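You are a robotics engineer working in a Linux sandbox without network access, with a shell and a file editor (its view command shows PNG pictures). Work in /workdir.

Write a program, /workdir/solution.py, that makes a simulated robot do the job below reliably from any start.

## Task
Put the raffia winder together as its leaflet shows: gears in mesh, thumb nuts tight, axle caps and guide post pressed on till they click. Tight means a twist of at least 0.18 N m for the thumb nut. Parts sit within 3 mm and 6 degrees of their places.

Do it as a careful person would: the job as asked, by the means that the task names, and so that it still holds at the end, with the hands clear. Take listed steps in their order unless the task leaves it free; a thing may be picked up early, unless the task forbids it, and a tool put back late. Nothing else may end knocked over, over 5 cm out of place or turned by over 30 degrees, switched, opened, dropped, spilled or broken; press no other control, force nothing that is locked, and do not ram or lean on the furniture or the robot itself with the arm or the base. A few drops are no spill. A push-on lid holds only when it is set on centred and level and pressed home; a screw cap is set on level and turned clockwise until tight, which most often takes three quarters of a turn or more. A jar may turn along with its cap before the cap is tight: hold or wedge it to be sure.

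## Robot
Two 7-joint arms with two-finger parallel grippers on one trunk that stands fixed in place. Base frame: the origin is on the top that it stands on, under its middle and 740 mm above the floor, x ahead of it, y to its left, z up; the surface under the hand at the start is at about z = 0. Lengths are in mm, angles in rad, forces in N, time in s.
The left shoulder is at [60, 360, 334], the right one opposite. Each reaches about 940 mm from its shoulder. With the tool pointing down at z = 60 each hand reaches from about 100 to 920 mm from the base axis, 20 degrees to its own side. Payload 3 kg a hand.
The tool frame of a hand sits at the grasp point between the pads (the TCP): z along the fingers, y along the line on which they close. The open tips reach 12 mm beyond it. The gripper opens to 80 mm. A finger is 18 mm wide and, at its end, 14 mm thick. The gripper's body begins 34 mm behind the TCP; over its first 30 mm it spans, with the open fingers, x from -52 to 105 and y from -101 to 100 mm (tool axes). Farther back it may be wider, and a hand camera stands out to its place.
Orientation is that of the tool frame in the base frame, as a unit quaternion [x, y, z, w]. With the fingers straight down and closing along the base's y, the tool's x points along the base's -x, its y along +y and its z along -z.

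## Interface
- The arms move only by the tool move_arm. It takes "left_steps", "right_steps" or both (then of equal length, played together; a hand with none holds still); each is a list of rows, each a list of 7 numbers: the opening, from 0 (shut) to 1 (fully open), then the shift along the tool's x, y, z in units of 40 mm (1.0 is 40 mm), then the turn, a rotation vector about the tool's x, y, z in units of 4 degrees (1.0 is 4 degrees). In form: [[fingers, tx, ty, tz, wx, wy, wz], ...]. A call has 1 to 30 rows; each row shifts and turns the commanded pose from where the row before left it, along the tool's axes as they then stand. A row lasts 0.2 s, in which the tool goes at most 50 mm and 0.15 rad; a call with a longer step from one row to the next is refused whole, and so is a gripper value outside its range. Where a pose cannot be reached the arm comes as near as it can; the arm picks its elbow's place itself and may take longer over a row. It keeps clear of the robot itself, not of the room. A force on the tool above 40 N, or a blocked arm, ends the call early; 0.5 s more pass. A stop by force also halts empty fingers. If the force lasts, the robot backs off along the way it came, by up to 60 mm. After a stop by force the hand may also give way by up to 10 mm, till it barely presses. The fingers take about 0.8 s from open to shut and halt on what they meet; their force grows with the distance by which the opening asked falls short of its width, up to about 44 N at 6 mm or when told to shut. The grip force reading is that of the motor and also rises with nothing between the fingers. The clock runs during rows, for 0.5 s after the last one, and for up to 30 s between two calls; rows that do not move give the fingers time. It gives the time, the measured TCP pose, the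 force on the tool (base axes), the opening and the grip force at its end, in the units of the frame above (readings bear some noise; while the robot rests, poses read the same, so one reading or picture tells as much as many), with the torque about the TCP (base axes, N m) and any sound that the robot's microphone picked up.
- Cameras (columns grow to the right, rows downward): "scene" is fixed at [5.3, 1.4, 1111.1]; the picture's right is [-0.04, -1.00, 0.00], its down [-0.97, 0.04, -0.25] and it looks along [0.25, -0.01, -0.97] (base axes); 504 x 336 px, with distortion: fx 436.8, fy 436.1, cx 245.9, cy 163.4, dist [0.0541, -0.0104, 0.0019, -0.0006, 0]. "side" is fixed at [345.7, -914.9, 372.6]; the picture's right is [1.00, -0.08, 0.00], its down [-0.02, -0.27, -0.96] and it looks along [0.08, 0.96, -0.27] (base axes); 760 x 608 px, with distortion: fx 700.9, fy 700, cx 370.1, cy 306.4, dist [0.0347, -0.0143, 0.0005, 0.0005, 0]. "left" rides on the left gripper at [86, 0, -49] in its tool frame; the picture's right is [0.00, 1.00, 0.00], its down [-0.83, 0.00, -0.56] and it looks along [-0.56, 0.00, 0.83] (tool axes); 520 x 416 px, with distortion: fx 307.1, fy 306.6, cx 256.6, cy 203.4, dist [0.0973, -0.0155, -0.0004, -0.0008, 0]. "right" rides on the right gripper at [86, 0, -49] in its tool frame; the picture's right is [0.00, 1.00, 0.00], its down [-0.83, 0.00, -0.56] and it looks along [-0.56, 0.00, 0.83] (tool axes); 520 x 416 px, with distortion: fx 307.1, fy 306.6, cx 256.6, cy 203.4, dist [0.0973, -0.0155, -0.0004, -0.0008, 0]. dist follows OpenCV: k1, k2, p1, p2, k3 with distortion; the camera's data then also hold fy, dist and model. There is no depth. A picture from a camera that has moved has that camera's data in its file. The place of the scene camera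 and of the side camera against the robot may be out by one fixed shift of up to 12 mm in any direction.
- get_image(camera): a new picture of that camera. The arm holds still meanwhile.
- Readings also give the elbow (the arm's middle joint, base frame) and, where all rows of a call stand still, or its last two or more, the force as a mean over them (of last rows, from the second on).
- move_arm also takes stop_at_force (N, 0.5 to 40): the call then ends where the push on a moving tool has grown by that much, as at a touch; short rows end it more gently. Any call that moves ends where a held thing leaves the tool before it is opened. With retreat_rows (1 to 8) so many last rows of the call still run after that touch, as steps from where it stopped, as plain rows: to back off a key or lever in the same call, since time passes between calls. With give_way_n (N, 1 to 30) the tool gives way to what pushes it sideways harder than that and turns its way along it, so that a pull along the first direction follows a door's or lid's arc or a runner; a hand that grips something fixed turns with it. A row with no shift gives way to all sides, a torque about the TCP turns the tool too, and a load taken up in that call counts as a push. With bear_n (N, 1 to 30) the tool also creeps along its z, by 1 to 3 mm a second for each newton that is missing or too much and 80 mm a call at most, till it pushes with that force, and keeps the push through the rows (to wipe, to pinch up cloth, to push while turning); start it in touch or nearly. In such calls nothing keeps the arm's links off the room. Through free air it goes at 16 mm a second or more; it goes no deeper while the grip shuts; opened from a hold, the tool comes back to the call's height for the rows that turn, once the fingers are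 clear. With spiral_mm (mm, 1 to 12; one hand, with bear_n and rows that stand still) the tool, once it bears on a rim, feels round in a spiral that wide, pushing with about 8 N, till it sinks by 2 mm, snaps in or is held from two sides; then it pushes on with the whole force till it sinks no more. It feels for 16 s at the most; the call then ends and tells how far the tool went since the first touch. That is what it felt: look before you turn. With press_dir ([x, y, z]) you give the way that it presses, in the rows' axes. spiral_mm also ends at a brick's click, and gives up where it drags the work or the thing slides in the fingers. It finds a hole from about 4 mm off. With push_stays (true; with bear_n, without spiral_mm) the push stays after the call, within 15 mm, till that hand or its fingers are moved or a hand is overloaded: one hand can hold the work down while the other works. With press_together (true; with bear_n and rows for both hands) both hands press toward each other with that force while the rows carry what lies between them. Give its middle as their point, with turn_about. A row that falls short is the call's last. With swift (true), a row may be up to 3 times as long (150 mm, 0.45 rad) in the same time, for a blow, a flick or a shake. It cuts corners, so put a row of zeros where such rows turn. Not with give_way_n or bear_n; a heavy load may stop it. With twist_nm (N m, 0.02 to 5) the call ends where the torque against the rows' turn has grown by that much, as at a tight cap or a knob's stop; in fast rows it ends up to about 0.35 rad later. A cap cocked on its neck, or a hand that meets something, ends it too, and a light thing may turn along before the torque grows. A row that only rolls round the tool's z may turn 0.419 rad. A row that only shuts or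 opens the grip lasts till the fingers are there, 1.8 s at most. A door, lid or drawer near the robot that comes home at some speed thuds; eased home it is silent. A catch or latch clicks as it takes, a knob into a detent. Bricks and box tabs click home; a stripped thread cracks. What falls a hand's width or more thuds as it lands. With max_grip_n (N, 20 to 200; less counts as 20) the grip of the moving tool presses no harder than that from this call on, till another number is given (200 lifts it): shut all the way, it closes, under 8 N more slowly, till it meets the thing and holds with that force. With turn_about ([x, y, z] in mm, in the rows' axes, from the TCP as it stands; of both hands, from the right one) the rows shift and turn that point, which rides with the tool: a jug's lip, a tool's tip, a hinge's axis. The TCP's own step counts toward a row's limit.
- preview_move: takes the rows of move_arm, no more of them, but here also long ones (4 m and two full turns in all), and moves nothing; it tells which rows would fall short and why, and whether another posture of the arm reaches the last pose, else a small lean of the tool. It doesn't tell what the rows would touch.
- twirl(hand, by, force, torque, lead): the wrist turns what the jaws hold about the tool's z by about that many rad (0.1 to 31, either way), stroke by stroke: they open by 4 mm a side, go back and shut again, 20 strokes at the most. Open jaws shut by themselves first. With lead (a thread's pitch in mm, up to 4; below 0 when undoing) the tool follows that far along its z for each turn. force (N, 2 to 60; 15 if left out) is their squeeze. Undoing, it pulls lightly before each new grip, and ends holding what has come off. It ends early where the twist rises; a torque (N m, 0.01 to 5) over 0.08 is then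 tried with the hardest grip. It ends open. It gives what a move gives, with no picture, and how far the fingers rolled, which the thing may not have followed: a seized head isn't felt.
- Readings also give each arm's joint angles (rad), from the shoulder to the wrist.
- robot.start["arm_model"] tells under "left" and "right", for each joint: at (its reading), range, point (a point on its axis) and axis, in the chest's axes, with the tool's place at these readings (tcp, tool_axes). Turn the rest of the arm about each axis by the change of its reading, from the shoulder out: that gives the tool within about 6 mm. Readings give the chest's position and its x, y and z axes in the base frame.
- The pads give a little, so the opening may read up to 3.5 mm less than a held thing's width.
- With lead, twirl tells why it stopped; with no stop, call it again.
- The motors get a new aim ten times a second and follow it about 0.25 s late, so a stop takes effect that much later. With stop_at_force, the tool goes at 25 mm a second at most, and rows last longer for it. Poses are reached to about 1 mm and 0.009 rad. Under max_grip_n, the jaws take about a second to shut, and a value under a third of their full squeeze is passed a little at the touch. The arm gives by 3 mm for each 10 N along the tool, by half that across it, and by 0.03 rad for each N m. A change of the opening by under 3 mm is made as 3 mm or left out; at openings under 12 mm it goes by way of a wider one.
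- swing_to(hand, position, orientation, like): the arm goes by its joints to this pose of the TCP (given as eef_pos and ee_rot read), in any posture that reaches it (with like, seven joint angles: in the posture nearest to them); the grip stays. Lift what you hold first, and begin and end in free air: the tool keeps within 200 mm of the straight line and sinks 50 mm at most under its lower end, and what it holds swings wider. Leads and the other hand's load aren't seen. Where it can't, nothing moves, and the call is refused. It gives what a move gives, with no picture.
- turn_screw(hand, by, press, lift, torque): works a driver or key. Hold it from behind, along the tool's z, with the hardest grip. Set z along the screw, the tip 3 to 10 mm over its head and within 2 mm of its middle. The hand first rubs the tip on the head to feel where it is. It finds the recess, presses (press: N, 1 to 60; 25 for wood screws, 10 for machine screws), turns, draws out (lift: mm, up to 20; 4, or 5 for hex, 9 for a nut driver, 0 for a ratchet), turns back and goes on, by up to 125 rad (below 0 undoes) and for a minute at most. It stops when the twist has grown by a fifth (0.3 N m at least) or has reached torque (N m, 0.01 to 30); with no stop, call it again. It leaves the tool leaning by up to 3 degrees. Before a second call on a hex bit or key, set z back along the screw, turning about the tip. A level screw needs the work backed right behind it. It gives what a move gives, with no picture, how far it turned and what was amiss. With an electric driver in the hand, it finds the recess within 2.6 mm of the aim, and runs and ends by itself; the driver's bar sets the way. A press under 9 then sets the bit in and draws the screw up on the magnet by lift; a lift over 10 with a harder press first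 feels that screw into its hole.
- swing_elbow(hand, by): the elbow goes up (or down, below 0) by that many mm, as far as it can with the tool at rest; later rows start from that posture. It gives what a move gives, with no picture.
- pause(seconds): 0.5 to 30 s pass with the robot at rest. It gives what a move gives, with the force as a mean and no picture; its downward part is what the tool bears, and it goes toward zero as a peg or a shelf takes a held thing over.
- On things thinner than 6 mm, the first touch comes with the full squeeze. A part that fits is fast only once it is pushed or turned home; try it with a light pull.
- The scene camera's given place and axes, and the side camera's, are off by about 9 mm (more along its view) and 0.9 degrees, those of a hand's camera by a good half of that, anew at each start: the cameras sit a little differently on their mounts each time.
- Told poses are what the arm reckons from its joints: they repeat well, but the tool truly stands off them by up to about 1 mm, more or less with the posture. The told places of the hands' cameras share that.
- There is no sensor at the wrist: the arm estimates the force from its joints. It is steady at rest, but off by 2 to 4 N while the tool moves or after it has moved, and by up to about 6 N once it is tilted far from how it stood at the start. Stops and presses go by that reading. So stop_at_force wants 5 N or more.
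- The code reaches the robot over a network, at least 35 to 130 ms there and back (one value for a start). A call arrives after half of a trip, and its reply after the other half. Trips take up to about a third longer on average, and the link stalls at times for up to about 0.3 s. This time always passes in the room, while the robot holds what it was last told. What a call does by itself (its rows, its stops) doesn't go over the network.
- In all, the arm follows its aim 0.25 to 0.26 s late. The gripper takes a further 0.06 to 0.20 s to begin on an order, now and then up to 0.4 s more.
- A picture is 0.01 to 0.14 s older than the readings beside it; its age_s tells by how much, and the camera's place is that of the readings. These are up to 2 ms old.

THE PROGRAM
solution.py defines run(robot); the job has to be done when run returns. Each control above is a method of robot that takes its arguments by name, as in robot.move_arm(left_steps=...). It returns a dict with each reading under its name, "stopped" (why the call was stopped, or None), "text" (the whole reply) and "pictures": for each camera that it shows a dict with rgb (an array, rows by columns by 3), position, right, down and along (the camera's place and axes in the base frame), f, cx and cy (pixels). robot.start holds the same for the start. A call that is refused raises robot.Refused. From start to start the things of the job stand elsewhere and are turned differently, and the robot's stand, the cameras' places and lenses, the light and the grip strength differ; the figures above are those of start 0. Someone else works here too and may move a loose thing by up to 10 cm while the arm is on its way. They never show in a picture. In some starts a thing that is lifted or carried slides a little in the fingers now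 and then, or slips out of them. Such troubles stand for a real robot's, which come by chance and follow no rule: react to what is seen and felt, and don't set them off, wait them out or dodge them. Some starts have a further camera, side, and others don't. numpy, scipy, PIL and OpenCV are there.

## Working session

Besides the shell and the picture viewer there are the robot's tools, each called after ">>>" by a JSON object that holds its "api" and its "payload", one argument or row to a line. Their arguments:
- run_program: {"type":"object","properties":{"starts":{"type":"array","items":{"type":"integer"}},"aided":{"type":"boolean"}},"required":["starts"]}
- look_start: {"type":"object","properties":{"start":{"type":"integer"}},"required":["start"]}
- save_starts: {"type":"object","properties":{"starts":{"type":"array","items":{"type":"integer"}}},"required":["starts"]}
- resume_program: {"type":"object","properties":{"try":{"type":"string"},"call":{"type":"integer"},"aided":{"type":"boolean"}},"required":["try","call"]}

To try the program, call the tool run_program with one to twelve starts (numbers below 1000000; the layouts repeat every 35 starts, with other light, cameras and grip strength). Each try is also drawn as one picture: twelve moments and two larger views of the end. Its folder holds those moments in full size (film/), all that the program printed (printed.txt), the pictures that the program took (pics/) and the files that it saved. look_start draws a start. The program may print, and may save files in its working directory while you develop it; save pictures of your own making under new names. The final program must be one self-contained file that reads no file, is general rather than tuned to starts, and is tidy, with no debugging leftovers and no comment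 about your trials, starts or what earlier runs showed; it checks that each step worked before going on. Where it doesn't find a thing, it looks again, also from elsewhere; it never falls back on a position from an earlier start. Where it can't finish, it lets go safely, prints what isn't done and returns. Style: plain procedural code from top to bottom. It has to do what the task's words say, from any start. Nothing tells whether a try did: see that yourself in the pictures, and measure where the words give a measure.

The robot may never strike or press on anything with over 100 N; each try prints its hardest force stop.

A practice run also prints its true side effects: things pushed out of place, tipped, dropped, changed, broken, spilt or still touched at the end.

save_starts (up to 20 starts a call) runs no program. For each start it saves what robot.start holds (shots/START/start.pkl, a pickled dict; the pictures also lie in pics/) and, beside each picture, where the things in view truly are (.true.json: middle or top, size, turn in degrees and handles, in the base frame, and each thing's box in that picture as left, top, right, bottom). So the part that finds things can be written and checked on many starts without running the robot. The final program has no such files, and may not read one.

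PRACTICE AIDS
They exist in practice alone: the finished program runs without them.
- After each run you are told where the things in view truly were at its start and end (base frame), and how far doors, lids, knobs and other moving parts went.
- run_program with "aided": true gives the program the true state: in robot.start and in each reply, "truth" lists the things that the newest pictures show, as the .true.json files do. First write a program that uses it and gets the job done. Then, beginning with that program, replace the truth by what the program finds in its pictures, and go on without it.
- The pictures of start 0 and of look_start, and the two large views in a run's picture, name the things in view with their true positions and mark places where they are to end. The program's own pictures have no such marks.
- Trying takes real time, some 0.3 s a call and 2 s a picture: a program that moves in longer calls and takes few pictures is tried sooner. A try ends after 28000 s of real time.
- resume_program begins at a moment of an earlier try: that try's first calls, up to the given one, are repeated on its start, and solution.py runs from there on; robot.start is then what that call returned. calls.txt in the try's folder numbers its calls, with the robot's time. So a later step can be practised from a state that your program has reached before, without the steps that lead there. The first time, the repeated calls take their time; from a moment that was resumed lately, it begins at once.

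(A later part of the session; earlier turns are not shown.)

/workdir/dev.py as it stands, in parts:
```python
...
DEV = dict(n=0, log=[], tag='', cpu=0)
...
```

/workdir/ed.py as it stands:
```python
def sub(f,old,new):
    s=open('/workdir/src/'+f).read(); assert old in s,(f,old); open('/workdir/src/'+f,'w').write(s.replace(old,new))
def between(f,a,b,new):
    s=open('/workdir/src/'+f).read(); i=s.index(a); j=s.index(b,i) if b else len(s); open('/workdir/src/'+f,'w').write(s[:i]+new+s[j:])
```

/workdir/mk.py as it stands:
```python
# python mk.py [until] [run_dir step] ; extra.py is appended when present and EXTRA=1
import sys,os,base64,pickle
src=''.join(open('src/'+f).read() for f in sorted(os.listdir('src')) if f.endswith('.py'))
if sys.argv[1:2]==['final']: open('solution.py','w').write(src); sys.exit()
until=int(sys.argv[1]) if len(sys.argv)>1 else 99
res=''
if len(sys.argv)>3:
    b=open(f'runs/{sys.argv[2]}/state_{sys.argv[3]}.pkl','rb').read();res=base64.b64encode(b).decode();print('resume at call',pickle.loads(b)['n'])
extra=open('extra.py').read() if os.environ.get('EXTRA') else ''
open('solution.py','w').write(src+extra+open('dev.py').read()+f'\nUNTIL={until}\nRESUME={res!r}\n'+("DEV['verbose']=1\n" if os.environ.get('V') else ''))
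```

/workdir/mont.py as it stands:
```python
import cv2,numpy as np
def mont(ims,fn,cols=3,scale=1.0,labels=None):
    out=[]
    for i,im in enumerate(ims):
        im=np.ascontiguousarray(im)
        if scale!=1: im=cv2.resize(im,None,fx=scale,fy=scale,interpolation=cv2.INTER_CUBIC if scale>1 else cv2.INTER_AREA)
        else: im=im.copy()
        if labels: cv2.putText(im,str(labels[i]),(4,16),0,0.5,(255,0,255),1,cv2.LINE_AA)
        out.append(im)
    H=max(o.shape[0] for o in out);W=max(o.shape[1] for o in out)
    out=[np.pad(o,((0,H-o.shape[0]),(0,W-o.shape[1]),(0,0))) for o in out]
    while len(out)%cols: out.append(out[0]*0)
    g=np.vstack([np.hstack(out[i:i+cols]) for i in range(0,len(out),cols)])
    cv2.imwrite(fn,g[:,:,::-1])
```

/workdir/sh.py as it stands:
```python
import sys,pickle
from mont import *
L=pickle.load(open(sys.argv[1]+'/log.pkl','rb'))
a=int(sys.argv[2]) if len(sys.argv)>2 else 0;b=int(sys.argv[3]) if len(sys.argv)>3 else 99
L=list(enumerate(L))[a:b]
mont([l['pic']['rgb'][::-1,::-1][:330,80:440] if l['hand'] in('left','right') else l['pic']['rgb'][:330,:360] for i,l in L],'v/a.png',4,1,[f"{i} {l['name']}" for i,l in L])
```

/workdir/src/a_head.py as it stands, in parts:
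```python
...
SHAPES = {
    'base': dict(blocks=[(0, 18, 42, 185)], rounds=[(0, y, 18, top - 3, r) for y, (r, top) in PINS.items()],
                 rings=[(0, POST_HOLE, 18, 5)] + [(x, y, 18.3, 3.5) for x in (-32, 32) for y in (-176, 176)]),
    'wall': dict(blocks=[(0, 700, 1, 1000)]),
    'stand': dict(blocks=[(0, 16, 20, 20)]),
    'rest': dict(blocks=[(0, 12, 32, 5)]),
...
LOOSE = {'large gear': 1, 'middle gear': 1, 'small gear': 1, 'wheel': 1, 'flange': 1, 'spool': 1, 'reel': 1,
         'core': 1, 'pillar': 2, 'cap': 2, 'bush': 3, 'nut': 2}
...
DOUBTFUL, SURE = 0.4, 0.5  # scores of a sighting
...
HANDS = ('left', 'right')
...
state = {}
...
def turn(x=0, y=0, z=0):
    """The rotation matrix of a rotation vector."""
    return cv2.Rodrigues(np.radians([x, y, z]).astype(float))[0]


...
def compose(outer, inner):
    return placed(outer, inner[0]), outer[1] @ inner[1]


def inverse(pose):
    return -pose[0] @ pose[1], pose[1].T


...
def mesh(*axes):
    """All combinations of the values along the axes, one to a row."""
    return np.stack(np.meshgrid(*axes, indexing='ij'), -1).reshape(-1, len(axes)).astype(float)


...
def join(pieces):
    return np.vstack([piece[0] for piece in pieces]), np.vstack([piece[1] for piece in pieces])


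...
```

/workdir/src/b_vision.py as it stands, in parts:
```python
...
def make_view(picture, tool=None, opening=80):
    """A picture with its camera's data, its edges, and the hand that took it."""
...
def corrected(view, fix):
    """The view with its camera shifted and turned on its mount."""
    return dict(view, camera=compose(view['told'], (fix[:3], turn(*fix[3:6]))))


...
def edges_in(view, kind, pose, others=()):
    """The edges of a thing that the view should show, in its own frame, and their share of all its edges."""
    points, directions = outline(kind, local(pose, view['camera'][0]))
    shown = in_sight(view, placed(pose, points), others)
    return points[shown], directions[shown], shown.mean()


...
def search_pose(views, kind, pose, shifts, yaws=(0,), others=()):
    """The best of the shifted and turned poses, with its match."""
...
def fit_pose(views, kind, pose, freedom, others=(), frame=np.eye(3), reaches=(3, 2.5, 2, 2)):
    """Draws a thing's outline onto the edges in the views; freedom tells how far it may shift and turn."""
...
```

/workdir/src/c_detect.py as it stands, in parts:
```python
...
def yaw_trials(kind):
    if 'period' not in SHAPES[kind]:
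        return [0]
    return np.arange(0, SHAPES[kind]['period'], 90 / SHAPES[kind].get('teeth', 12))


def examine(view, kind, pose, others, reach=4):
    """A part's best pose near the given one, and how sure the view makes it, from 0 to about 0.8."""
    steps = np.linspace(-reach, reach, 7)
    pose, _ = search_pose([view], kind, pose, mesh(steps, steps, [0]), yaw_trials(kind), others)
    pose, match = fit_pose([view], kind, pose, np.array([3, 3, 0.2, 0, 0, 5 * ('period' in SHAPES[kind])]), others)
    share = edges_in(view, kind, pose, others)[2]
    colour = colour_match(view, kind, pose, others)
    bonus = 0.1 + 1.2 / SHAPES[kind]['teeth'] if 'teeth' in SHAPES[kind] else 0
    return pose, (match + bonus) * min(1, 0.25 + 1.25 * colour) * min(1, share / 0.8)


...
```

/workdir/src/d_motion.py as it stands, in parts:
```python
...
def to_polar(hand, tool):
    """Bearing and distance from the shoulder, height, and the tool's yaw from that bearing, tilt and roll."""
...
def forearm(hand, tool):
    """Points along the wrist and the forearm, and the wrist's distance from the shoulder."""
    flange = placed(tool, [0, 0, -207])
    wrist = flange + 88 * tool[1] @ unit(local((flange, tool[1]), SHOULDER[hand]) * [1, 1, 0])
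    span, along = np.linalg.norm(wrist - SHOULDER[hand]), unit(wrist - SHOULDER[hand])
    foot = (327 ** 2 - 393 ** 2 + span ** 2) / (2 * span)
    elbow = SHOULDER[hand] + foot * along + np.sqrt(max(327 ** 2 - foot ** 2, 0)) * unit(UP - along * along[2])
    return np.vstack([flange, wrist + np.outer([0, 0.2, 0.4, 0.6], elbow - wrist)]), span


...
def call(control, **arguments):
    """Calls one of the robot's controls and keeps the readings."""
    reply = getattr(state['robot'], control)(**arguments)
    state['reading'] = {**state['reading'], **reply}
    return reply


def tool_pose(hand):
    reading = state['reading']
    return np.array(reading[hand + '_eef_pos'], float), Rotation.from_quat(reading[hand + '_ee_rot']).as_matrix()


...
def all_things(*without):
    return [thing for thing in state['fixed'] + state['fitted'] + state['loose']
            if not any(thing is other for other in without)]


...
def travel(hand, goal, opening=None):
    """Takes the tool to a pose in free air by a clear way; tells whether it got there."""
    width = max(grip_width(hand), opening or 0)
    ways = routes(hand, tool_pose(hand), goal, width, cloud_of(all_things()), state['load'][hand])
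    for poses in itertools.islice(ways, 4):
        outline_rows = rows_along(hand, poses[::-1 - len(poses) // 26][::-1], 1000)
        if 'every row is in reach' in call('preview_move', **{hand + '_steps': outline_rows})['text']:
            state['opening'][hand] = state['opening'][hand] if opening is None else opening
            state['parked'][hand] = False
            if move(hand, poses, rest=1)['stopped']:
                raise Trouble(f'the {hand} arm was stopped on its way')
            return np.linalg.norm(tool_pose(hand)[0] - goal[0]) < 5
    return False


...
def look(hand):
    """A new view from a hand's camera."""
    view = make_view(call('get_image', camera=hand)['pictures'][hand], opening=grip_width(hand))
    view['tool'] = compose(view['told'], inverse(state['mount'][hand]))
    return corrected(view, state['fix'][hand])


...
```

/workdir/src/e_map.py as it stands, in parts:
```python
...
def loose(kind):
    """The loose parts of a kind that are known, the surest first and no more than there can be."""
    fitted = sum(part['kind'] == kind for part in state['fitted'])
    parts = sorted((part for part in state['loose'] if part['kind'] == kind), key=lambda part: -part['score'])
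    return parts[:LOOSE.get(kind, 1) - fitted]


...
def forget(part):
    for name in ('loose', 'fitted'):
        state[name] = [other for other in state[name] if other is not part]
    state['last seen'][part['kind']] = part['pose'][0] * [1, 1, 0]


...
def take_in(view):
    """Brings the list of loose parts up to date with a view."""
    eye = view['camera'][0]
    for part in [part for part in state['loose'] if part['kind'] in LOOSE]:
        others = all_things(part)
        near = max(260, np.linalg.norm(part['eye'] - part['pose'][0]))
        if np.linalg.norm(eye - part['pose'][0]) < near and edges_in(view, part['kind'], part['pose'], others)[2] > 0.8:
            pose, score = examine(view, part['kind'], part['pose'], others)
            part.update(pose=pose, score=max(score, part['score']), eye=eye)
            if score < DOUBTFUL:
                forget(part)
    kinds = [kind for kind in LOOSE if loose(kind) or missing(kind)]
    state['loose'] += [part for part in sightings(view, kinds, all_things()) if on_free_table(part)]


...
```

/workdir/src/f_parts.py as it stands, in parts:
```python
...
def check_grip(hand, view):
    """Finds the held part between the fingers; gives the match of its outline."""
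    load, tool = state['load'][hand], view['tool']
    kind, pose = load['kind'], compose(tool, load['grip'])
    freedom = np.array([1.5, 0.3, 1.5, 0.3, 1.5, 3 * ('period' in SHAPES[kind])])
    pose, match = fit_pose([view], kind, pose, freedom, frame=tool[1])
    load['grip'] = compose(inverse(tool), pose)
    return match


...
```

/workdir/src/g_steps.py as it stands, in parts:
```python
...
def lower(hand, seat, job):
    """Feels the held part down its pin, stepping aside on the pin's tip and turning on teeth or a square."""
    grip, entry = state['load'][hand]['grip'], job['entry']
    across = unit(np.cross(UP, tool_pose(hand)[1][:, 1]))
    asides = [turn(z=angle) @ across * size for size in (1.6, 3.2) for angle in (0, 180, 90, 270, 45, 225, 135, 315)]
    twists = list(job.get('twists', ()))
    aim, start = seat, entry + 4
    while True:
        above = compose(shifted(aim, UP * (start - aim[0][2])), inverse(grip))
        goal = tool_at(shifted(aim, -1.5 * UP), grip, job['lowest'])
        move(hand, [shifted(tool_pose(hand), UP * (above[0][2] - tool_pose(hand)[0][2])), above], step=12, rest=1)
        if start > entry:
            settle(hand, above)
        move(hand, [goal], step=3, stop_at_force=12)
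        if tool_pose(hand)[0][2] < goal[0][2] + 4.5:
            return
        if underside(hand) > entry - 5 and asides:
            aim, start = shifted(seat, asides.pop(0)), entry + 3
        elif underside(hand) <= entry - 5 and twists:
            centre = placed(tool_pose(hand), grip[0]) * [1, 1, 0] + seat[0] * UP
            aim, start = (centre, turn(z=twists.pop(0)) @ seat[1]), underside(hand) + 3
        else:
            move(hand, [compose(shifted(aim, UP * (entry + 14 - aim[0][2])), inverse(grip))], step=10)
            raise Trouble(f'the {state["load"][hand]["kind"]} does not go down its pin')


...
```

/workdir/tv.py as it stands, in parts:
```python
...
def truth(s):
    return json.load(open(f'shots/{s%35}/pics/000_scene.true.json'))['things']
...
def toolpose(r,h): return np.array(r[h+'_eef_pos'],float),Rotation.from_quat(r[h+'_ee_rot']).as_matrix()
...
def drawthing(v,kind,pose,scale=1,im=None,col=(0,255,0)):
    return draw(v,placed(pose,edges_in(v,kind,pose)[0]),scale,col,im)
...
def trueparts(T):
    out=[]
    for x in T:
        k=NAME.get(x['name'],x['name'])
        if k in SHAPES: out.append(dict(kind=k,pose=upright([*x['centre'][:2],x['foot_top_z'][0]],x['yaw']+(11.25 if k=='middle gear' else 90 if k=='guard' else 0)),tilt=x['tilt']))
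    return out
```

>>> {"api": "run_program", "payload": {
  "starts": [0],
  "aided": true
}}

```text
start 0: the program ran to its end; ended at 427 s after 248 calls; force stops 0; side effects: wn pillar0 is still touched; picture: runs/014_start0/film.png
truly, at the start (base frame, mm): brass bush middle [229.0, -190.0, 5.0], turned 81.0 degrees; brass bush middle [347.0, 362.0, 5.0], turned 159.0 degrees; brass bush middle [308.0, -293.0, 5.0], turned -148.0 degrees; large gear middle [498.0, -368.0, 20.0], turned -146.0 degrees; small gear middle [231.0, -357.0, 20.0], turned -77.0 degrees; middle gear middle [374.0, -377.0, 9.0], turned 19.0 degrees; pillar middle [137.0, 217.0, 14.0], turned -54.0 degrees; pillar middle [178.0, 302.0, 14.0], turned -158.0 degrees; gear guard middle [500.0, 65.0, 15.0], turned -90.0 degrees; hand wheel middle [252.0, -92.0, 20.0], turned 174.0 degrees; reel middle [488.0, 344.0, 27.0], turned 20.0 degrees; card core middle [85.0, 220.0, 24.0], turned -173.0 degrees; top flange middle [216.0, 163.0, 9.0], turned -141.0 degrees; small raffia spool middle [179.0, 431.0, 25.0], turned -76.0 degrees; thumb nut middle [244.0, 78.0, 7.0], turned -33.0 degrees; thumb nut middle [393.0, -236.0, 7.0], turned 96.0 degrees
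truly, at the end (base frame, mm): brass bush middle [385.0, -30.0, 23.0], turned 96.0 degrees; brass bush middle [385.0, 63.0, 23.0], turned 113.0 degrees; brass bush middle [385.0, 24.0, 23.0], turned -29.0 degrees; large gear middle [385.0, -30.0, 48.0], turned -90.0 degrees; small gear middle [385.0, 63.0, 48.0], turned 14.0 degrees; middle gear middle [385.0, 24.0, 37.0], turned -88.0 degrees; pillar middle [384.0, 119.0, 92.0], turned 52.0 degrees; pillar middle [178.0, 302.0, 14.0], turned -158.0 degrees; gear guard middle [500.0, 65.0, 15.0], turned -90.0 degrees; hand wheel middle [252.0, -92.0, 20.0], turned 174.0 degrees; reel middle [488.0, 344.0, 27.0], turned 20.0 degrees; card core middle [85.0, 220.0, 24.0], turned -173.0 degrees; top flange middle [216.0, 163.0, 9.0], turned -141.0 degrees; small raffia spool middle [179.0, 431.0, 25.0], turned -76.0 degrees; thumb nut middle [244.0, 78.0, 7.0], turned -33.0 degrees; thumb nut middle [393.0, -236.0, 7.0], turned 96.0 degrees
.8 0.8]
[189] confirm True [-0.   0.2  1.4] yaw -165.9 -165.0 score 0 err [-0.4 -0.8  1.3] tilt 0 yawerr 0.1
[189] ===== 4 middle gear t 312.2
[195] pick middle gear [ 373.8 -376.7   -0.2] r315 y-12 t12 ro0 score 0.93 True w 19.4 err [-0.2  0.3 -0.8] tilt 0 yawerr 0.1
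[199] grip 0.56 moved [-0.1  0.1 -0.8] [ 0.1 -0.3  0.5] err [-0.8 -0.9 -0.2] tilt 0 yawerr -0.3
[199] over r503 y188 t12 ro-0 seat [384.6  23.6  28.1] shift [-0.3  0.1  0.1]
[203] lowered to 28.4 off [-0.  -0.1]
[206] confirm True [-0.  -0.4  0. ] yaw -99.4 -98.7 score 0 err [-0.4 -0.8 -0.4] tilt 0 yawerr -0.1
[206] ===== 5 large gear t 342.0
[213] pick large gear [ 497.2 -367.9   -0. ] r437 y16 t0 ro0 score 0.8 True w 18.9 err [-0.8  0.1 -0.2] tilt 0 yawerr -0.5
[216] grip 0.2 moved [ 0.7  0.  -0.2] [-0.   1.3 -0.4] err [-0.4 -0.8 -1. ] tilt 0 yawerr 0.6
[216] over r464 y24 t0 ro0 seat [384.5 -30.5  28.1] shift [-0.3 -0.1  0.1]
[219] lowered to 29.1 off [0.3 0.5]
[222] confirm True [-0.1  0.2  0.2] yaw 89.6 88.6 score 0 err [-0.6 -0.3  0.1] tilt 0 yawerr -0.4
[222] ===== 6 pillar t 371.5
[230] pick pillar [136.7 217.5   0. ] l165 y2 t45 ro0 score 0.68 True w 16.8 err [-0.3  0.5 -0. ] tilt 0
[233] grip 0.73 moved [-0.   0.2 -1.2] [ 0.  -0.2  0. ] err [0.5 1.1 0.5] tilt 0
[234]   move_ l [161.  -22.7  31.7] F [ 0.9 -1.3  0.7] Mz -0.04 w 16.8 | row 9 (left hand): the force on the tool changed by as much as was asked; the comman | 
[236] set down [160.5 -20.    0. ]
[242] pick pillar [160.3 -18.8  -0. ] l393 y-90 t0 ro0 score 1 True w 16.8 err [ 0.3  1.2 -0.1] tilt 0
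[245] grip 0.47 moved [-1.9  0.   0.2] [-0.  -2.2 -0. ] err [ 1.   0.4 -1.1] tilt 0
[245] over l404 y-8 t0 ro0 seat [385.4 118.3  18. ] shift [0.5 1.8 0. ]
[247]   move_ l [386.1 117.8  81.1] F [-0.1 -0.4  1.4] Mz 0.09 w 16.8 | row 8 (left hand): the force on the tool changed by as much as was asked; the comman | 
Traceback (most recent call last):
  File "solution.py", line 1391, in run
    _run(robot)
    ~~~~^^^^^^^
  File "solution.py", line 1304, in run
    fit(kind, job_of(kind, place))
    ~~~^^^^^^^^^^^^^^^^^^^^^^^^^^^
  File "solution.py", line 1318, in g
    r = f(*a, **k)
  File "solution.py", line 1234, in fit
    lower(hand, seat, job)
    ~~~~~^^^^^^^^^^^^^^^^^
  File "solution.py", line 1318, in g
    r = f(*a, **k)
  File "solution.py", line 1218, in lower
    raise Trouble(f'the {state["load"][hand]["kind"]} does not go down its pin')
<run_path>.Trouble: the pillar does not go down its pin

[248] end t 426.5 cpu 47
```

```bash
cd /workdir; head -48 runs/014_start0/printed.txt | cut -c1-330; python sh.py runs/014_start0 -12 99
```

```text
[39] ELBOW right [-0.1  0.3  1.   2.3 -0.4  0.7  0.5] [199.0, -296.0, 623.1]
[43] calib right [ 4.6 -1.5 10.6 -0.2 -0.1  0.3] [384.9  64.5   0. ] -0.05 5
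[60] calib left [ 6.  -0.6  1.6 -0.3 -0.4 -0.1] [385.2  66.2   0. ] 0.09 5
[60] search ['cap', 'bush'] [('wheel', np.float64(0.45)), ('core', np.float64(0.46)), ('pillar', np.float64(0.43)), ('large gear', np.float64(0.49))]
[116] survey leaflet [array([171.,  14.,   0.])] guard:1.00 post:1.00 wheel:0.80 nut:0.68 cap:0.81 nut:0.73 reel:0.69 bush:0.85 flange:0.67 spool:0.78 pillar:0.73 pillar:0.68 core:0.77 middle gear:0.82 bush:0.85 small gear:0.68 large gear:0.75 nut:0.64 cap:0.80 nut:0.42 pillar:0.52
[116] ===== 0 bush t 186.0
[122] pick bush [346.5 362.6   0.1] l287 y-0 t12 ro0 score 0.86 True w 16.8 err [-0.5  0.6 -0.2] tilt 0
[125] grip 0.6 moved [-0.7  0.  -0.3] [-0.1 -1.3 -0. ] err [ 0.9  0.1 -0.5] tilt 0
[125] over l441 y-2 t12 ro-0 seat [385.   64.2  18.3] shift [0.1 1.6 0.3]
[127] lowered to 95.3 off [ 0.5 -0.8]
[130] confirm True [ 0.   0.1 -0.9] yaw -44.7 -44.7 score 0 err [ 0.   1.3 -0.9] tilt 0
[130] ===== 1 bush t 208.8
[136] pick bush [ 308.6 -291.9    0.1] l698 y-111 t12 ro0 score 0.85 True w 17.2 err [ 0.6  1.1 -0.3] tilt 0
[139] grip 0.66 moved [-1.   0.1 -0.1] [ 0.1 -1.5  0. ] err [ 0.9  0.7 -0.3] tilt 0
[139] over l470 y-14 t12 ro0 seat [385.3  25.3  18.4] shift [0.5 1.8 0.4]
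[143] lowered to 18.3 off [ 0.3 -0.7]
[146] confirm True [ 0.4  0.  -1.3] yaw 119.8 119.8 score 0 err [ 0.7  1.3 -1.3] tilt 0
[146] ===== 2 bush t 236.4
[152] pick bush [ 230.6 -189.    -0.1] l573 y13 t0 ro0 score 0.88 True w 17.9 err [ 1.6  1.  -0.5] tilt 0
[155] grip 0.74 moved [-1.1  0.2 -0.3] [ 0.1 -1.2  0. ] err [ 1.2  0.5 -0.4] tilt 0
[155] over l507 y5 t0 ro0 seat [385.6 -28.6  18.3] shift [0.8 1.9 0.3]
[157] lowered to 41.8 off [ 0.6 -0.9]
[160] confirm True [ 0.2  0.1 -0.4] yaw 15.2 15.2 score 0 err [ 0.7  1.5 -0.5] tilt 0
[160] ===== 3 small gear t 258.4
[168] pick small gear [ 230.3 -357.     0.1] r174 y-1 t45 ro0 score 0.77 True w 19.4 err [-0.7  0.  -0.1] tilt 0 yawerr -0.4
[171] grip 0.68 moved [ 1.3  0.1 -0.8] [ 0.1 -0.1  0.2] err [ 0.1 -0.   1.5] tilt 0 yawerr -0.2
[172]   move_ r [181.1   3.6  29. ] F [ 0.7 -0.6  0.2] Mz 0.18 w 19.4 | row 9 (right hand): the force on the tool changed by as much as was asked; the comma | 
[174] set down [180.   -0.1   0. ]
[180] pick small gear [180.3   0.1   0.2] r379 y-27 t0 ro0 score 1 True w 20.1 err [0.3 0.1 0. ] tilt 0 yawerr -0.3
[183] grip 0.36 moved [-1.2 -0.1 -0.6] [ 0.2 -2.2  0.1] err [ 0.5 -0.7 -0.6] tilt 0 yawerr -0.3
[183] over r532 y7 t-1 ro-0 seat [384.6  62.1  28. ] shift [-0.3 -0.4  0. ]
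[186] lowered to 85.1 off [0.8 0.8]
[189] confirm True [-0.   0.2  1.4] yaw -165.9 -165.0 score 0 err [-0.4 -0.8  1.3] tilt 0 yawerr 0.1
[189] ===== 4 middle gear t 312.2
[195] pick middle gear [ 373.8 -376.7   -0.2] r315 y-12 t12 ro0 score 0.93 True w 19.4 err [-0.2  0.3 -0.8] tilt 0 yawerr 0.1
[199] grip 0.56 moved [-0.1  0.1 -0.8] [ 0.1 -0.3  0.5] err [-0.8 -0.9 -0.2] tilt 0 yawerr -0.3
[199] over r503 y188 t12 ro-0 seat [384.6  23.6  28.1] shift [-0.3  0.1  0.1]
[203] lowered to 28.4 off [-0.  -0.1]
[206] confirm True [-0.  -0.4  0. ] yaw -99.4 -98.7 score 0 err [-0.4 -0.8 -0.4] tilt 0 yawerr -0.1
[206] ===== 5 large gear t 342.0
[213] pick large gear [ 497.2 -367.9   -0. ] r437 y16 t0 ro0 score 0.8 True w 18.9 err [-0.8  0.1 -0.2] tilt 0 yawerr -0.5
[216] grip 0.2 moved [ 0.7  0.  -0.2] [-0.   1.3 -0.4] err [-0.4 -0.8 -1. ] tilt 0 yawerr 0.6
[216] over r464 y24 t0 ro0 seat [384.5 -30.5  28.1] shift [-0.3 -0.1  0.1]
[219] lowered to 29.1 off [0.3 0.5]
[222] confirm True [-0.1  0.2  0.2] yaw 89.6 88.6 score 0 err [-0.6 -0.3  0.1] tilt 0 yawerr -0.4
[222] ===== 6 pillar t 371.5
[230] pick pillar [136.7 217.5   0. ] l165 y2 t45 ro0 score 0.68 True w 16.8 err [-0.3  0.5 -0. ] tilt 0
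[233] grip 0.73 moved [-0.   0.2 -1.2] [ 0.  -0.2  0. ] err [0.5 1.1 0.5] tilt 0
```

View /workdir/v/a.png

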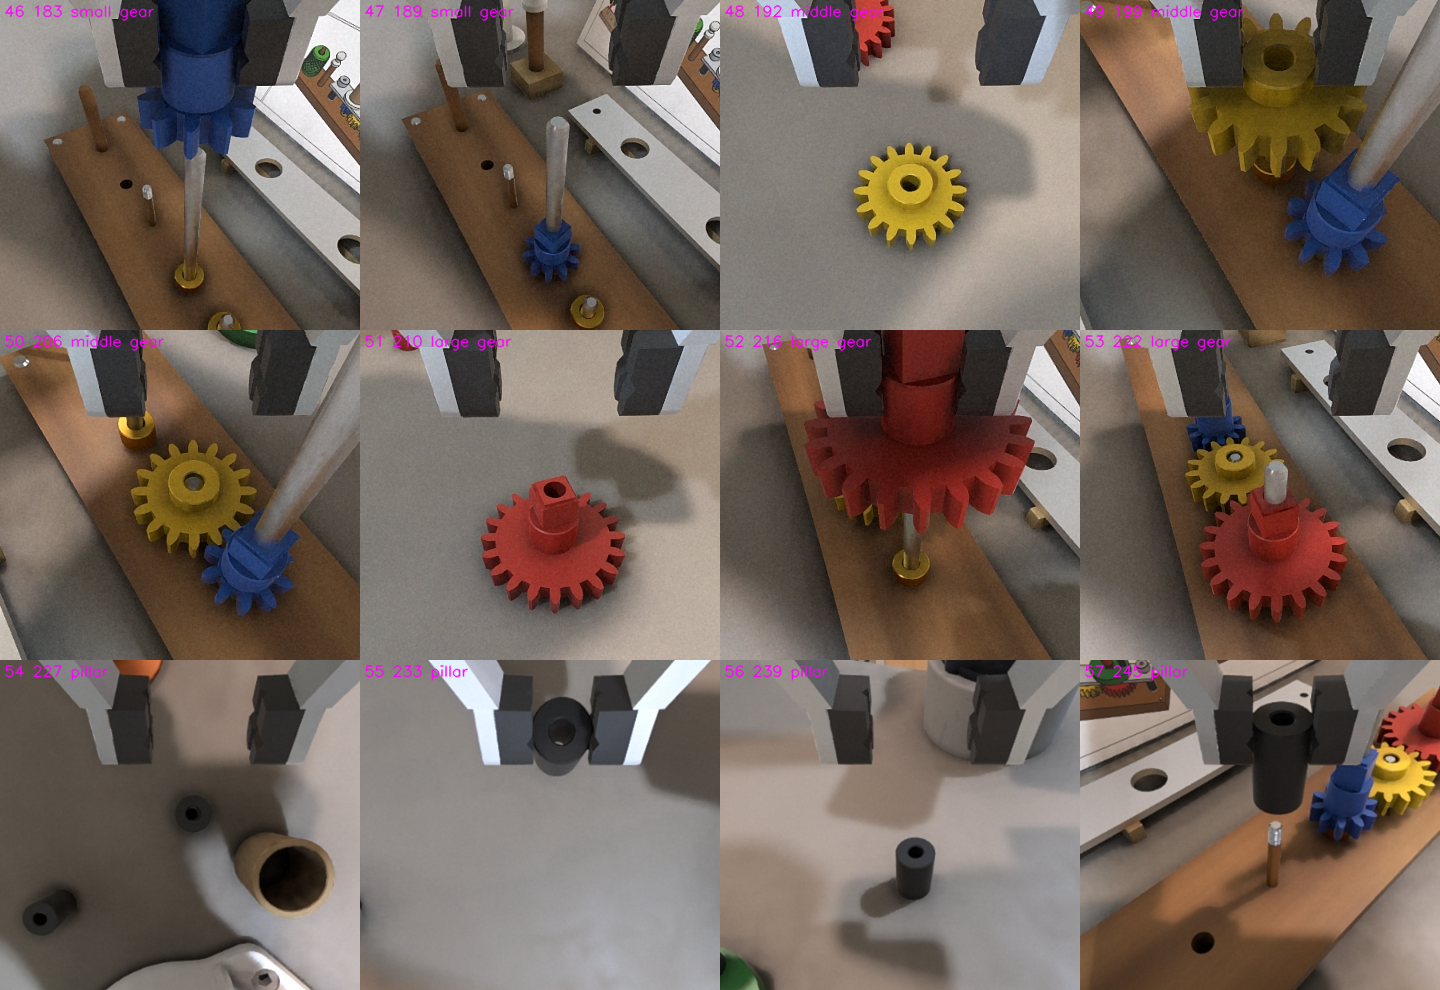

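```bash
cd /workdir && python - <<'E'
from ed import *
sub('f_parts.py',"freedom = np.array([1.5, 0.3, 1.5, 0.3, 1.5, 3 * ('period' in SHAPES[kind])])\n    pose, match = fit_pose([view], kind, pose, freedom, frame=tool[1])",
"freedom = np.array([0.05, 0.1, 1.5, 0.05, 0.05, 3 * ('period' in SHAPES[kind])])\n    pose, match = fit_pose([view], kind, pose, freedom, frame=turn(z=to_polar(hand, tool)[[0, 3]].sum()))")
sub('g_steps.py',"twists = list(job.get('twists', ()))","twists = list(job.get('twists', (0, 0, 0)))")
E
cat > extra.py <<'E'

def _show(tag,hand): DEV['tag']=tag; look(hand)
def screw(hand, seat):
    DEV['verbose']=1
    _show('on stud',hand)
    t=tool_pose(hand)
    r=call('move_arm',**{hand+'_steps':[[0,0,0,0,0,0,0]]*2+[[0,0,0,0,0,0,4]]*3},bear_n=4,twist_nm=0.25)
    _show('stroke',hand)
    state['load'][hand]=None
    for i in range(14):
        o=36/80
        call('move_arm',**{hand+'_steps':[[o,0,0,0,0,0,0]]+[[o,0,0,0,0,0,-5]]*4+[[0,0,0,0,0,0,0]]})
        r=call('move_arm',**{hand+'_steps':[[0,0,0,0,0,0,2]]*10},bear_n=3,twist_nm=0.25)
        if i%3==0: _show('stroke%d'%i,hand)
        if r['stopped']: break
    _show('tight',hand)
    raise KeyboardInterrupt
_job_of=job_of
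def job_of(kind,place):
    j=_job_of(kind,place)
    if kind=='nut': j['finish']=screw
    return j
E
EXTRA=1 python mk.py 99 014_start0 6; sed -n '220,224p' runs/014_start0/calls.txt
```

```text
resume at call 222
220 370.1 s move_arm
221 371.5 s move_arm
222 371.8 s get_image
223 374.9 s preview_move
224 380.9 s move_arm
```

>>> {"api": "resume_program", "payload": {
  "try": "014_start0",
  "call": 222,
  "aided": true
}}

```text
start 0: the program ran to its end; ended at 388 s after 5 calls; force stops 0; side effects: none; picture: runs/015_start0/film.png
truly, at the start (base frame, mm): brass bush middle [229.0, -190.0, 5.0], turned 81.0 degrees; brass bush middle [347.0, 362.0, 5.0], turned 159.0 degrees; brass bush middle [308.0, -293.0, 5.0], turned -148.0 degrees; large gear middle [498.0, -368.0, 20.0], turned -146.0 degrees; small gear middle [231.0, -357.0, 20.0], turned -77.0 degrees; middle gear middle [374.0, -377.0, 9.0], turned 19.0 degrees; pillar middle [137.0, 217.0, 14.0], turned -54.0 degrees; pillar middle [178.0, 302.0, 14.0], turned -158.0 degrees; gear guard middle [500.0, 65.0, 15.0], turned -90.0 degrees; hand wheel middle [252.0, -92.0, 20.0], turned 174.0 degrees; reel middle [488.0, 344.0, 27.0], turned 20.0 degrees; card core middle [85.0, 220.0, 24.0], turned -173.0 degrees; top flange middle [216.0, 163.0, 9.0], turned -141.0 degrees; small raffia spool middle [179.0, 431.0, 25.0], turned -76.0 degrees; thumb nut middle [244.0, 78.0, 7.0], turned -33.0 degrees; thumb nut middle [393.0, -236.0, 7.0], turned 96.0 degrees
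truly, at the end (base frame, mm): brass bush middle [385.0, -30.0, 23.0], turned 96.0 degrees; brass bush middle [385.0, 63.0, 23.0], turned 113.0 degrees; brass bush middle [385.0, 24.0, 23.0], turned -29.0 degrees; large gear middle [385.0, -30.0, 48.0], turned -90.0 degrees; small gear middle [385.0, 63.0, 48.0], turned 14.0 degrees; middle gear middle [385.0, 24.0, 37.0], turned -88.0 degrees; pillar middle [137.0, 217.0, 14.0], turned -54.0 degrees; pillar middle [178.0, 302.0, 14.0], turned -158.0 degrees; gear guard middle [500.0, 65.0, 15.0], turned -90.0 degrees; hand wheel middle [252.0, -92.0, 20.0], turned 174.0 degrees; reel middle [488.0, 344.0, 27.0], turned 20.0 degrees; card core middle [85.0, 220.0, 24.0], turned -173.0 degrees; top flange middle [216.0, 163.0, 9.0], turned -141.0 degrees; small raffia spool middle [179.0, 431.0, 25.0], turned -76.0 degrees; thumb nut middle [244.0, 78.0, 7.0], turned -33.0 degrees; thumb nut middle [393.0, -236.0, 7.0], turned 96.0 degrees
[222] ===== 6 pillar t 371.8
[224] ELBOW right [-2.6  1.3  2.1  2.4 -1.   1.7  0.8] [-165.0, -562.9, 455.2]
[227] pick pillar [133.7 212.2  -0.1] l165 y2 t45 ro0 score 0.68 False w 29.8 err [-3.3 -4.8 -0.1] tilt 0
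Traceback (most recent call last):
  File "solution.py", line 1413, in run
    _run(robot)
    ~~~~^^^^^^^
  File "solution.py", line 1304, in run
    fit(kind, job_of(kind, place))
    ~~~^^^^^^^^^^^^^^^^^^^^^^^^^^^
  File "solution.py", line 1340, in g
    r = f(*a, **k)
  File "solution.py", line 1232, in fit
    hand = fetch(kind, job)
  File "solution.py", line 1159, in fetch
    part, hand, tool, aside = next_move(kind, job)
                              ~~~~~~~~~^^^^^^^^^^^
  File "solution.py", line 1148, in next_move
    raise Trouble(f'the {kind} cannot be gripped')
<run_path>.Trouble: the pillar cannot be gripped

[227] end t 387.5 cpu 4
```

```bash
cd /workdir && cat >> tv.py <<'E'
def loadlog(run): return pickle.load(open(f'runs/{run}/log.pkl','rb'))
def sview(l,final=None):
    """view as the program saw it, with state restored"""
    state.clear(); state.update(pickle.loads(l['state'])); state['reading']=l['r']
    if final: state['fix']=final['fix']
    h=l['hand']; v=make_view(l['pic'],opening=l['r'][h+'_grip_width']); v['tool']=compose(v['told'],inverse(state['mount'][h]))
    v=corrected(v,state['fix'][h]); v['rgb']=l['pic']['rgb']; v['name']=l['name']; v['hand']=h; return v
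E
cat > q.py <<'E'
from tv import *
L=loadlog('014_start0')
print(' '.join(f"{l['name'].split()[0]}:{l['hand'][0]}{l['r']['left_joint angles'][2]:.1f},{l['r']['right_joint angles'][2]:.1f}" for l in L))
ims=[]
for l in (L[54],loadlog('015_start0')[0]):
    v=sview(l);p=min(loose('pillar'),key=lambda p:p['pose'][0][0]);print(l['name'],p['pose'][0],v['told'][0],v['camera'][0])
    pose,sc=examine(v,'pillar',p['pose'],all_things(p));print(pose[0],sc)
    im=drawthing(v,'pillar',pose,2);im=drawthing(v,'pillar',p['pose'],2,im,(255,0,0))
    ims.append(im[400:760,300:700])
mont(ims,'v/a.png',2)
E
python q.py
```

```text
5:l-0.4,-0.3 8:l-0.1,-0.3 11:l0.3,-0.3 14:l0.6,-0.3 19:r-0.4,-0.3 22:r-0.4,0.1 25:r-0.4,0.4 28:r-0.4,0.7 31:r-0.4,0.8 34:r-0.4,0.8 37:r-0.4,0.8 40:r-0.4,1.0 43:r-0.4,1.2 48:l0.1,2.1 51:l0.2,2.1 54:l0.3,2.1 57:l0.1,2.1 60:l0.4,2.1 65:r-0.7,2.4 68:r-0.7,2.4 71:r-0.7,1.9 74:r-0.7,1.8 77:r-0.7,2.0 82:l0.4,2.1 85:l0.1,2.1 90:r-0.6,1.4 93:r-0.6,1.5 98:l-0.1,2.1 101:l0.1,2.1 104:l-0.2,2.1 107:l-0.2,2.1 110:l-0.7,2.1 113:l-0.5,2.1 116:l-0.4,2.1 119:l-0.4,2.1 125:l-0.0,2.1 130:l0.0,2.1 133:l0.3,2.1 139:l-0.0,2.1 146:l-0.0,2.1 149:l0.1,2.1 155:l0.0,2.1 160:l0.0,2.1 165:r-0.7,1.4 171:r-0.7,1.1 177:r-0.7,1.3 183:r-0.7,1.4 189:r-0.7,1.4 192:r-0.7,1.4 199:r-0.7,1.3 206:r-0.7,1.4 210:r-0.7,1.3 216:r-0.7,1.4 222:r-0.7,1.4 227:l0.2,2.1 233:l0.3,2.1 239:l0.3,2.1 245:l0.3,2.1
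227 pillar [136.1  216.69  -0.03] [136.3 216.8 184. ] [141.08 220.63 182.54]
[136.69 217.46   0.04] 0.4226230756396067
227 pillar [136.1  216.69  -0.03] [136.9 216.7 184. ] [141.69 220.51 182.52]
[133.73 212.21  -0.06] 0.1682432910147457
```

View /workdir/v/a.png

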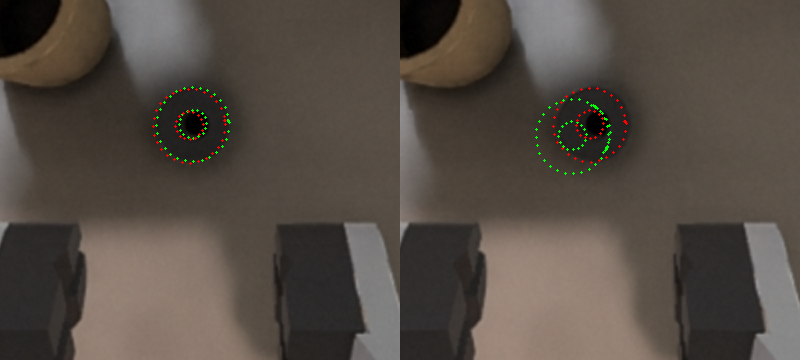

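```bash
cd /workdir && cat > q.py <<'E'
from tv import *
L=loadlog('014_start0')
for l in L[::2]:
    o=l['name']
    for h in HANDS:
        t=toolpose(l['r'],h);P,span=forearm(h,t);el=P[1]+(P[2]-P[1])*5
        o+=f" | {h[0]} {to_polar(h,t)[:5].round().astype(int)} {(np.array(l['r'][h+'_elbow'])-el).round().astype(int)}"
    if l['hand']=='right' or int(l['name'].split()[0])<60: print(o)
print(pickle.load(open('shots/0/start.pkl','rb'))['arm_model']['right']['range'])
E
python q.py
```

```text
5  | l [ 45 370 319   0  32] [-16  17  -2] | r [-55 400 331   0   0] [-38 -29  -4]
11  | l [-35 370 320   0  32] [ -8 -11   0] | r [-55 400 331   0   0] [-38 -29  -4]
19  | l [ 55 399 332   0   0] [-55  42  -7] | r [-45 370 320   0  32] [-10 -10  -1]
25  | l [ 55 399 332   0   0] [-55  42  -7] | r [ 35 371 320   0  32] [-13  17  -2]
31  | l [ 55 399 332   0   0] [-55  42  -7] | r [  55  509  176 -100    0] [ 35 -24  -4]
37  | l [ 55 399 332   0   0] [-55  42  -7] | r [ 62 602 175 -63   0] [ 79 -41 -15]
43  | l [ 55 399 332   0   0] [-55  42  -8] | r [ 49 499 176  41   0] [ 71 -62 -15]
51  | l [-46 421 176   1   0] [-6 -5  0] | r [-55 402 332   0   0] [-183 -222 -150]
57  | l [-34 336 177  34   0] [-6 -8  0] | r [-54 402 332   0   0] [-182 -222 -150]
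65  | l [ 55 400 328   0   0] [-88  72 -19] | r [ 45 246 248   0  25] [ 128 -107  -44]
71  | l [ 55 400 328   0   0] [-88  72 -19] | r [ 36 391 196   0  25] [ 4 -4 -1]
77  | l [ 55 400 328   0   0] [-88  72 -19] | r [  5 319 197   0  25] [  15 -146  -36]
93  | l [ 55 401 328   0   0] [-83  67 -17] | r [  3 498 192   0  10] [  16 -213  -93]
171 small gear | l [ 55 400 327   0   0] [-97  82 -24] | r [ 72 384  60   6  45] [ 208  -89 -106]
183 small gear | l [ 55 400 327   0   0] [-97  81 -24] | r [ 52 532 179   7  -1] [ 172 -131  -95]
192 middle gear | l [ 55 400 327   0   0] [-97  81 -24] | r [ -3 320  86 -12  12] [ -48 -231  -96]
206 middle gear | l [ 55 400 327   0   0] [-97  80 -24] | r [ 50 501  97 189  12] [ 186 -232 -189]
216 large gear | l [ 55 400 326   0   0] [-97  80 -24] | r [ 45 464 125  24   0] [ 171 -195 -135]
[[-2.86234, 2.86234], [-1.72788, 1.72788], [-2.86234, 2.86234], [0.10472, 3.03687], [-2.86234, 2.86234], [-0.57596, 3.12414], [-3.64774, 2.07694]]
```

```bash
cd /workdir && python - <<'E'
from ed import *
sub('d_motion.py',"np.outer([0, 0.2, 0.4, 0.6], elbow - wrist)","np.outer([0, 0.2, 0.4, 0.7, 1], elbow - wrist)")
sub('d_motion.py','"""Points along the wrist and the forearm, and the wrist\'s distance from the shoulder."""','"""Points from the wrist to the raised elbow, and the wrist\'s distance from the shoulder."""')
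sub('d_motion.py',"""            return np.linalg.norm(tool_pose(hand)[0] - goal[0]) < 5
""","""            if np.linalg.norm(forearm(hand, goal)[0][-1] - state['reading'][hand + '_elbow']) > 130:
                call('swing_elbow', hand=hand, by=300)
            return np.linalg.norm(tool_pose(hand)[0] - goal[0]) < 5
""")
sub('c_detect.py',"""    steps = np.linspace(-reach, reach, 7)
    pose, _ = search_pose([view], kind, pose, mesh(steps, steps, [0]), yaw_trials(kind), others)
""","""    steps = np.linspace(-reach, reach, 7 if np.linalg.norm(view['camera'][0] - pose[0]) > 260 else 13)
    pose, _ = search_pose([view], kind, pose, mesh(steps, steps, [0]), yaw_trials(kind), others)
""")
between('e_map.py',"        others = all_things(part)\n","    kinds = [kind for kind in LOOSE","""        others = all_things(part)
        if edges_in(view, part['kind'], part['pose'], others)[2] > 0.8:
            pose, score = examine(view, part['kind'], part['pose'], others)
            nearer = np.linalg.norm(eye - pose[0]) < max(230, np.linalg.norm(part['eye'] - pose[0]))
            still_there = part['score'] > SURE and np.linalg.norm(pose[0] - part['pose'][0]) < 2
            if nearer and score < DOUBTFUL - 0.15 * still_there:
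                forget(part)
            elif nearer or score > part['score']:
                part.update(pose=pose, score=max(score, part['score']), eye=eye)
""")
E
cat > rs.py <<'E'
# replay the survey of a run
from tv import *
run=sys.argv[1];L=loadlog(run);s=int(run.split('start')[1])
fin=pickle.load(open(f'runs/{run}/state_0.pkl','rb'))
n=int(sys.argv[2]) if len(sys.argv)>2 else 18
V=[sview(l,fin) for l in L[:n]]
state.update(fin);state['loose']=[p for p in state['loose'] if p['kind'] not in LOOSE]
t0=time.time()
for v in V:
    before={id(p) for p in state['loose']};take_in(v)
    print(v['name'],v['hand'][0],' '.join(f"{p['kind']}:{p['score']:.2f}" for p in state['loose'] if id(p) not in before))
print(time.time()-t0)
T=trueparts(truth(s))
for p in state['loose']:
    d=min([np.linalg.norm(p['pose'][0]-q['pose'][0]) for q in T if q['kind']==p['kind']]+[999])
    if d>3 or p['score']<0.6: print('  ',p['kind'],p['pose'][0].round(),round(p['score'],2),round(d,1))
for q in T:
    if min([np.linalg.norm(p['pose'][0]-q['pose'][0]) for p in state['loose'] if q['kind']==p['kind']]+[999])>5: print('MISSED',q['kind'],q['pose'][0])
mont([v['rgb'][::-1,::-1] for v in V[:8]],'v/a.png',4,0.62,[v['name'] for v in V])
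E
export OMP_NUM_THREADS=1 OPENBLAS_NUM_THREADS=1; python rs.py 014_start0
```

```text
5  l spool:0.74 bush:0.79
8  l flange:0.75 reel:0.67 pillar:0.73 core:0.46
11  l wheel:0.79 nut:0.75 pillar:0.68
14  l core:0.76 nut:0.59 pillar:0.43
19  r middle gear:0.69 bush:0.75 small gear:0.47
22  r large gear:0.49 cap:0.76 nut:0.54
25  r 
28  r 
31  r 
34  r 
37  r 
40  r 
43  r 
48  l 
51  l 
54  l 
57  l 
60  l 
20.39471697807312
   post [485. 254.   0.] 1 999
   core [486. 270.  -0.] 0.46 404.6
   nut [ 232. -189.   -0.] 0.68 167.9
   pillar [140. 208.   0.] 0.43 9.7
   large gear [ 498. -368.   -0.] 0.57 0.3
   cap [ 437. -235.   -0.] 0.81 999
MISSED bush [ 229. -190.    0.]
```

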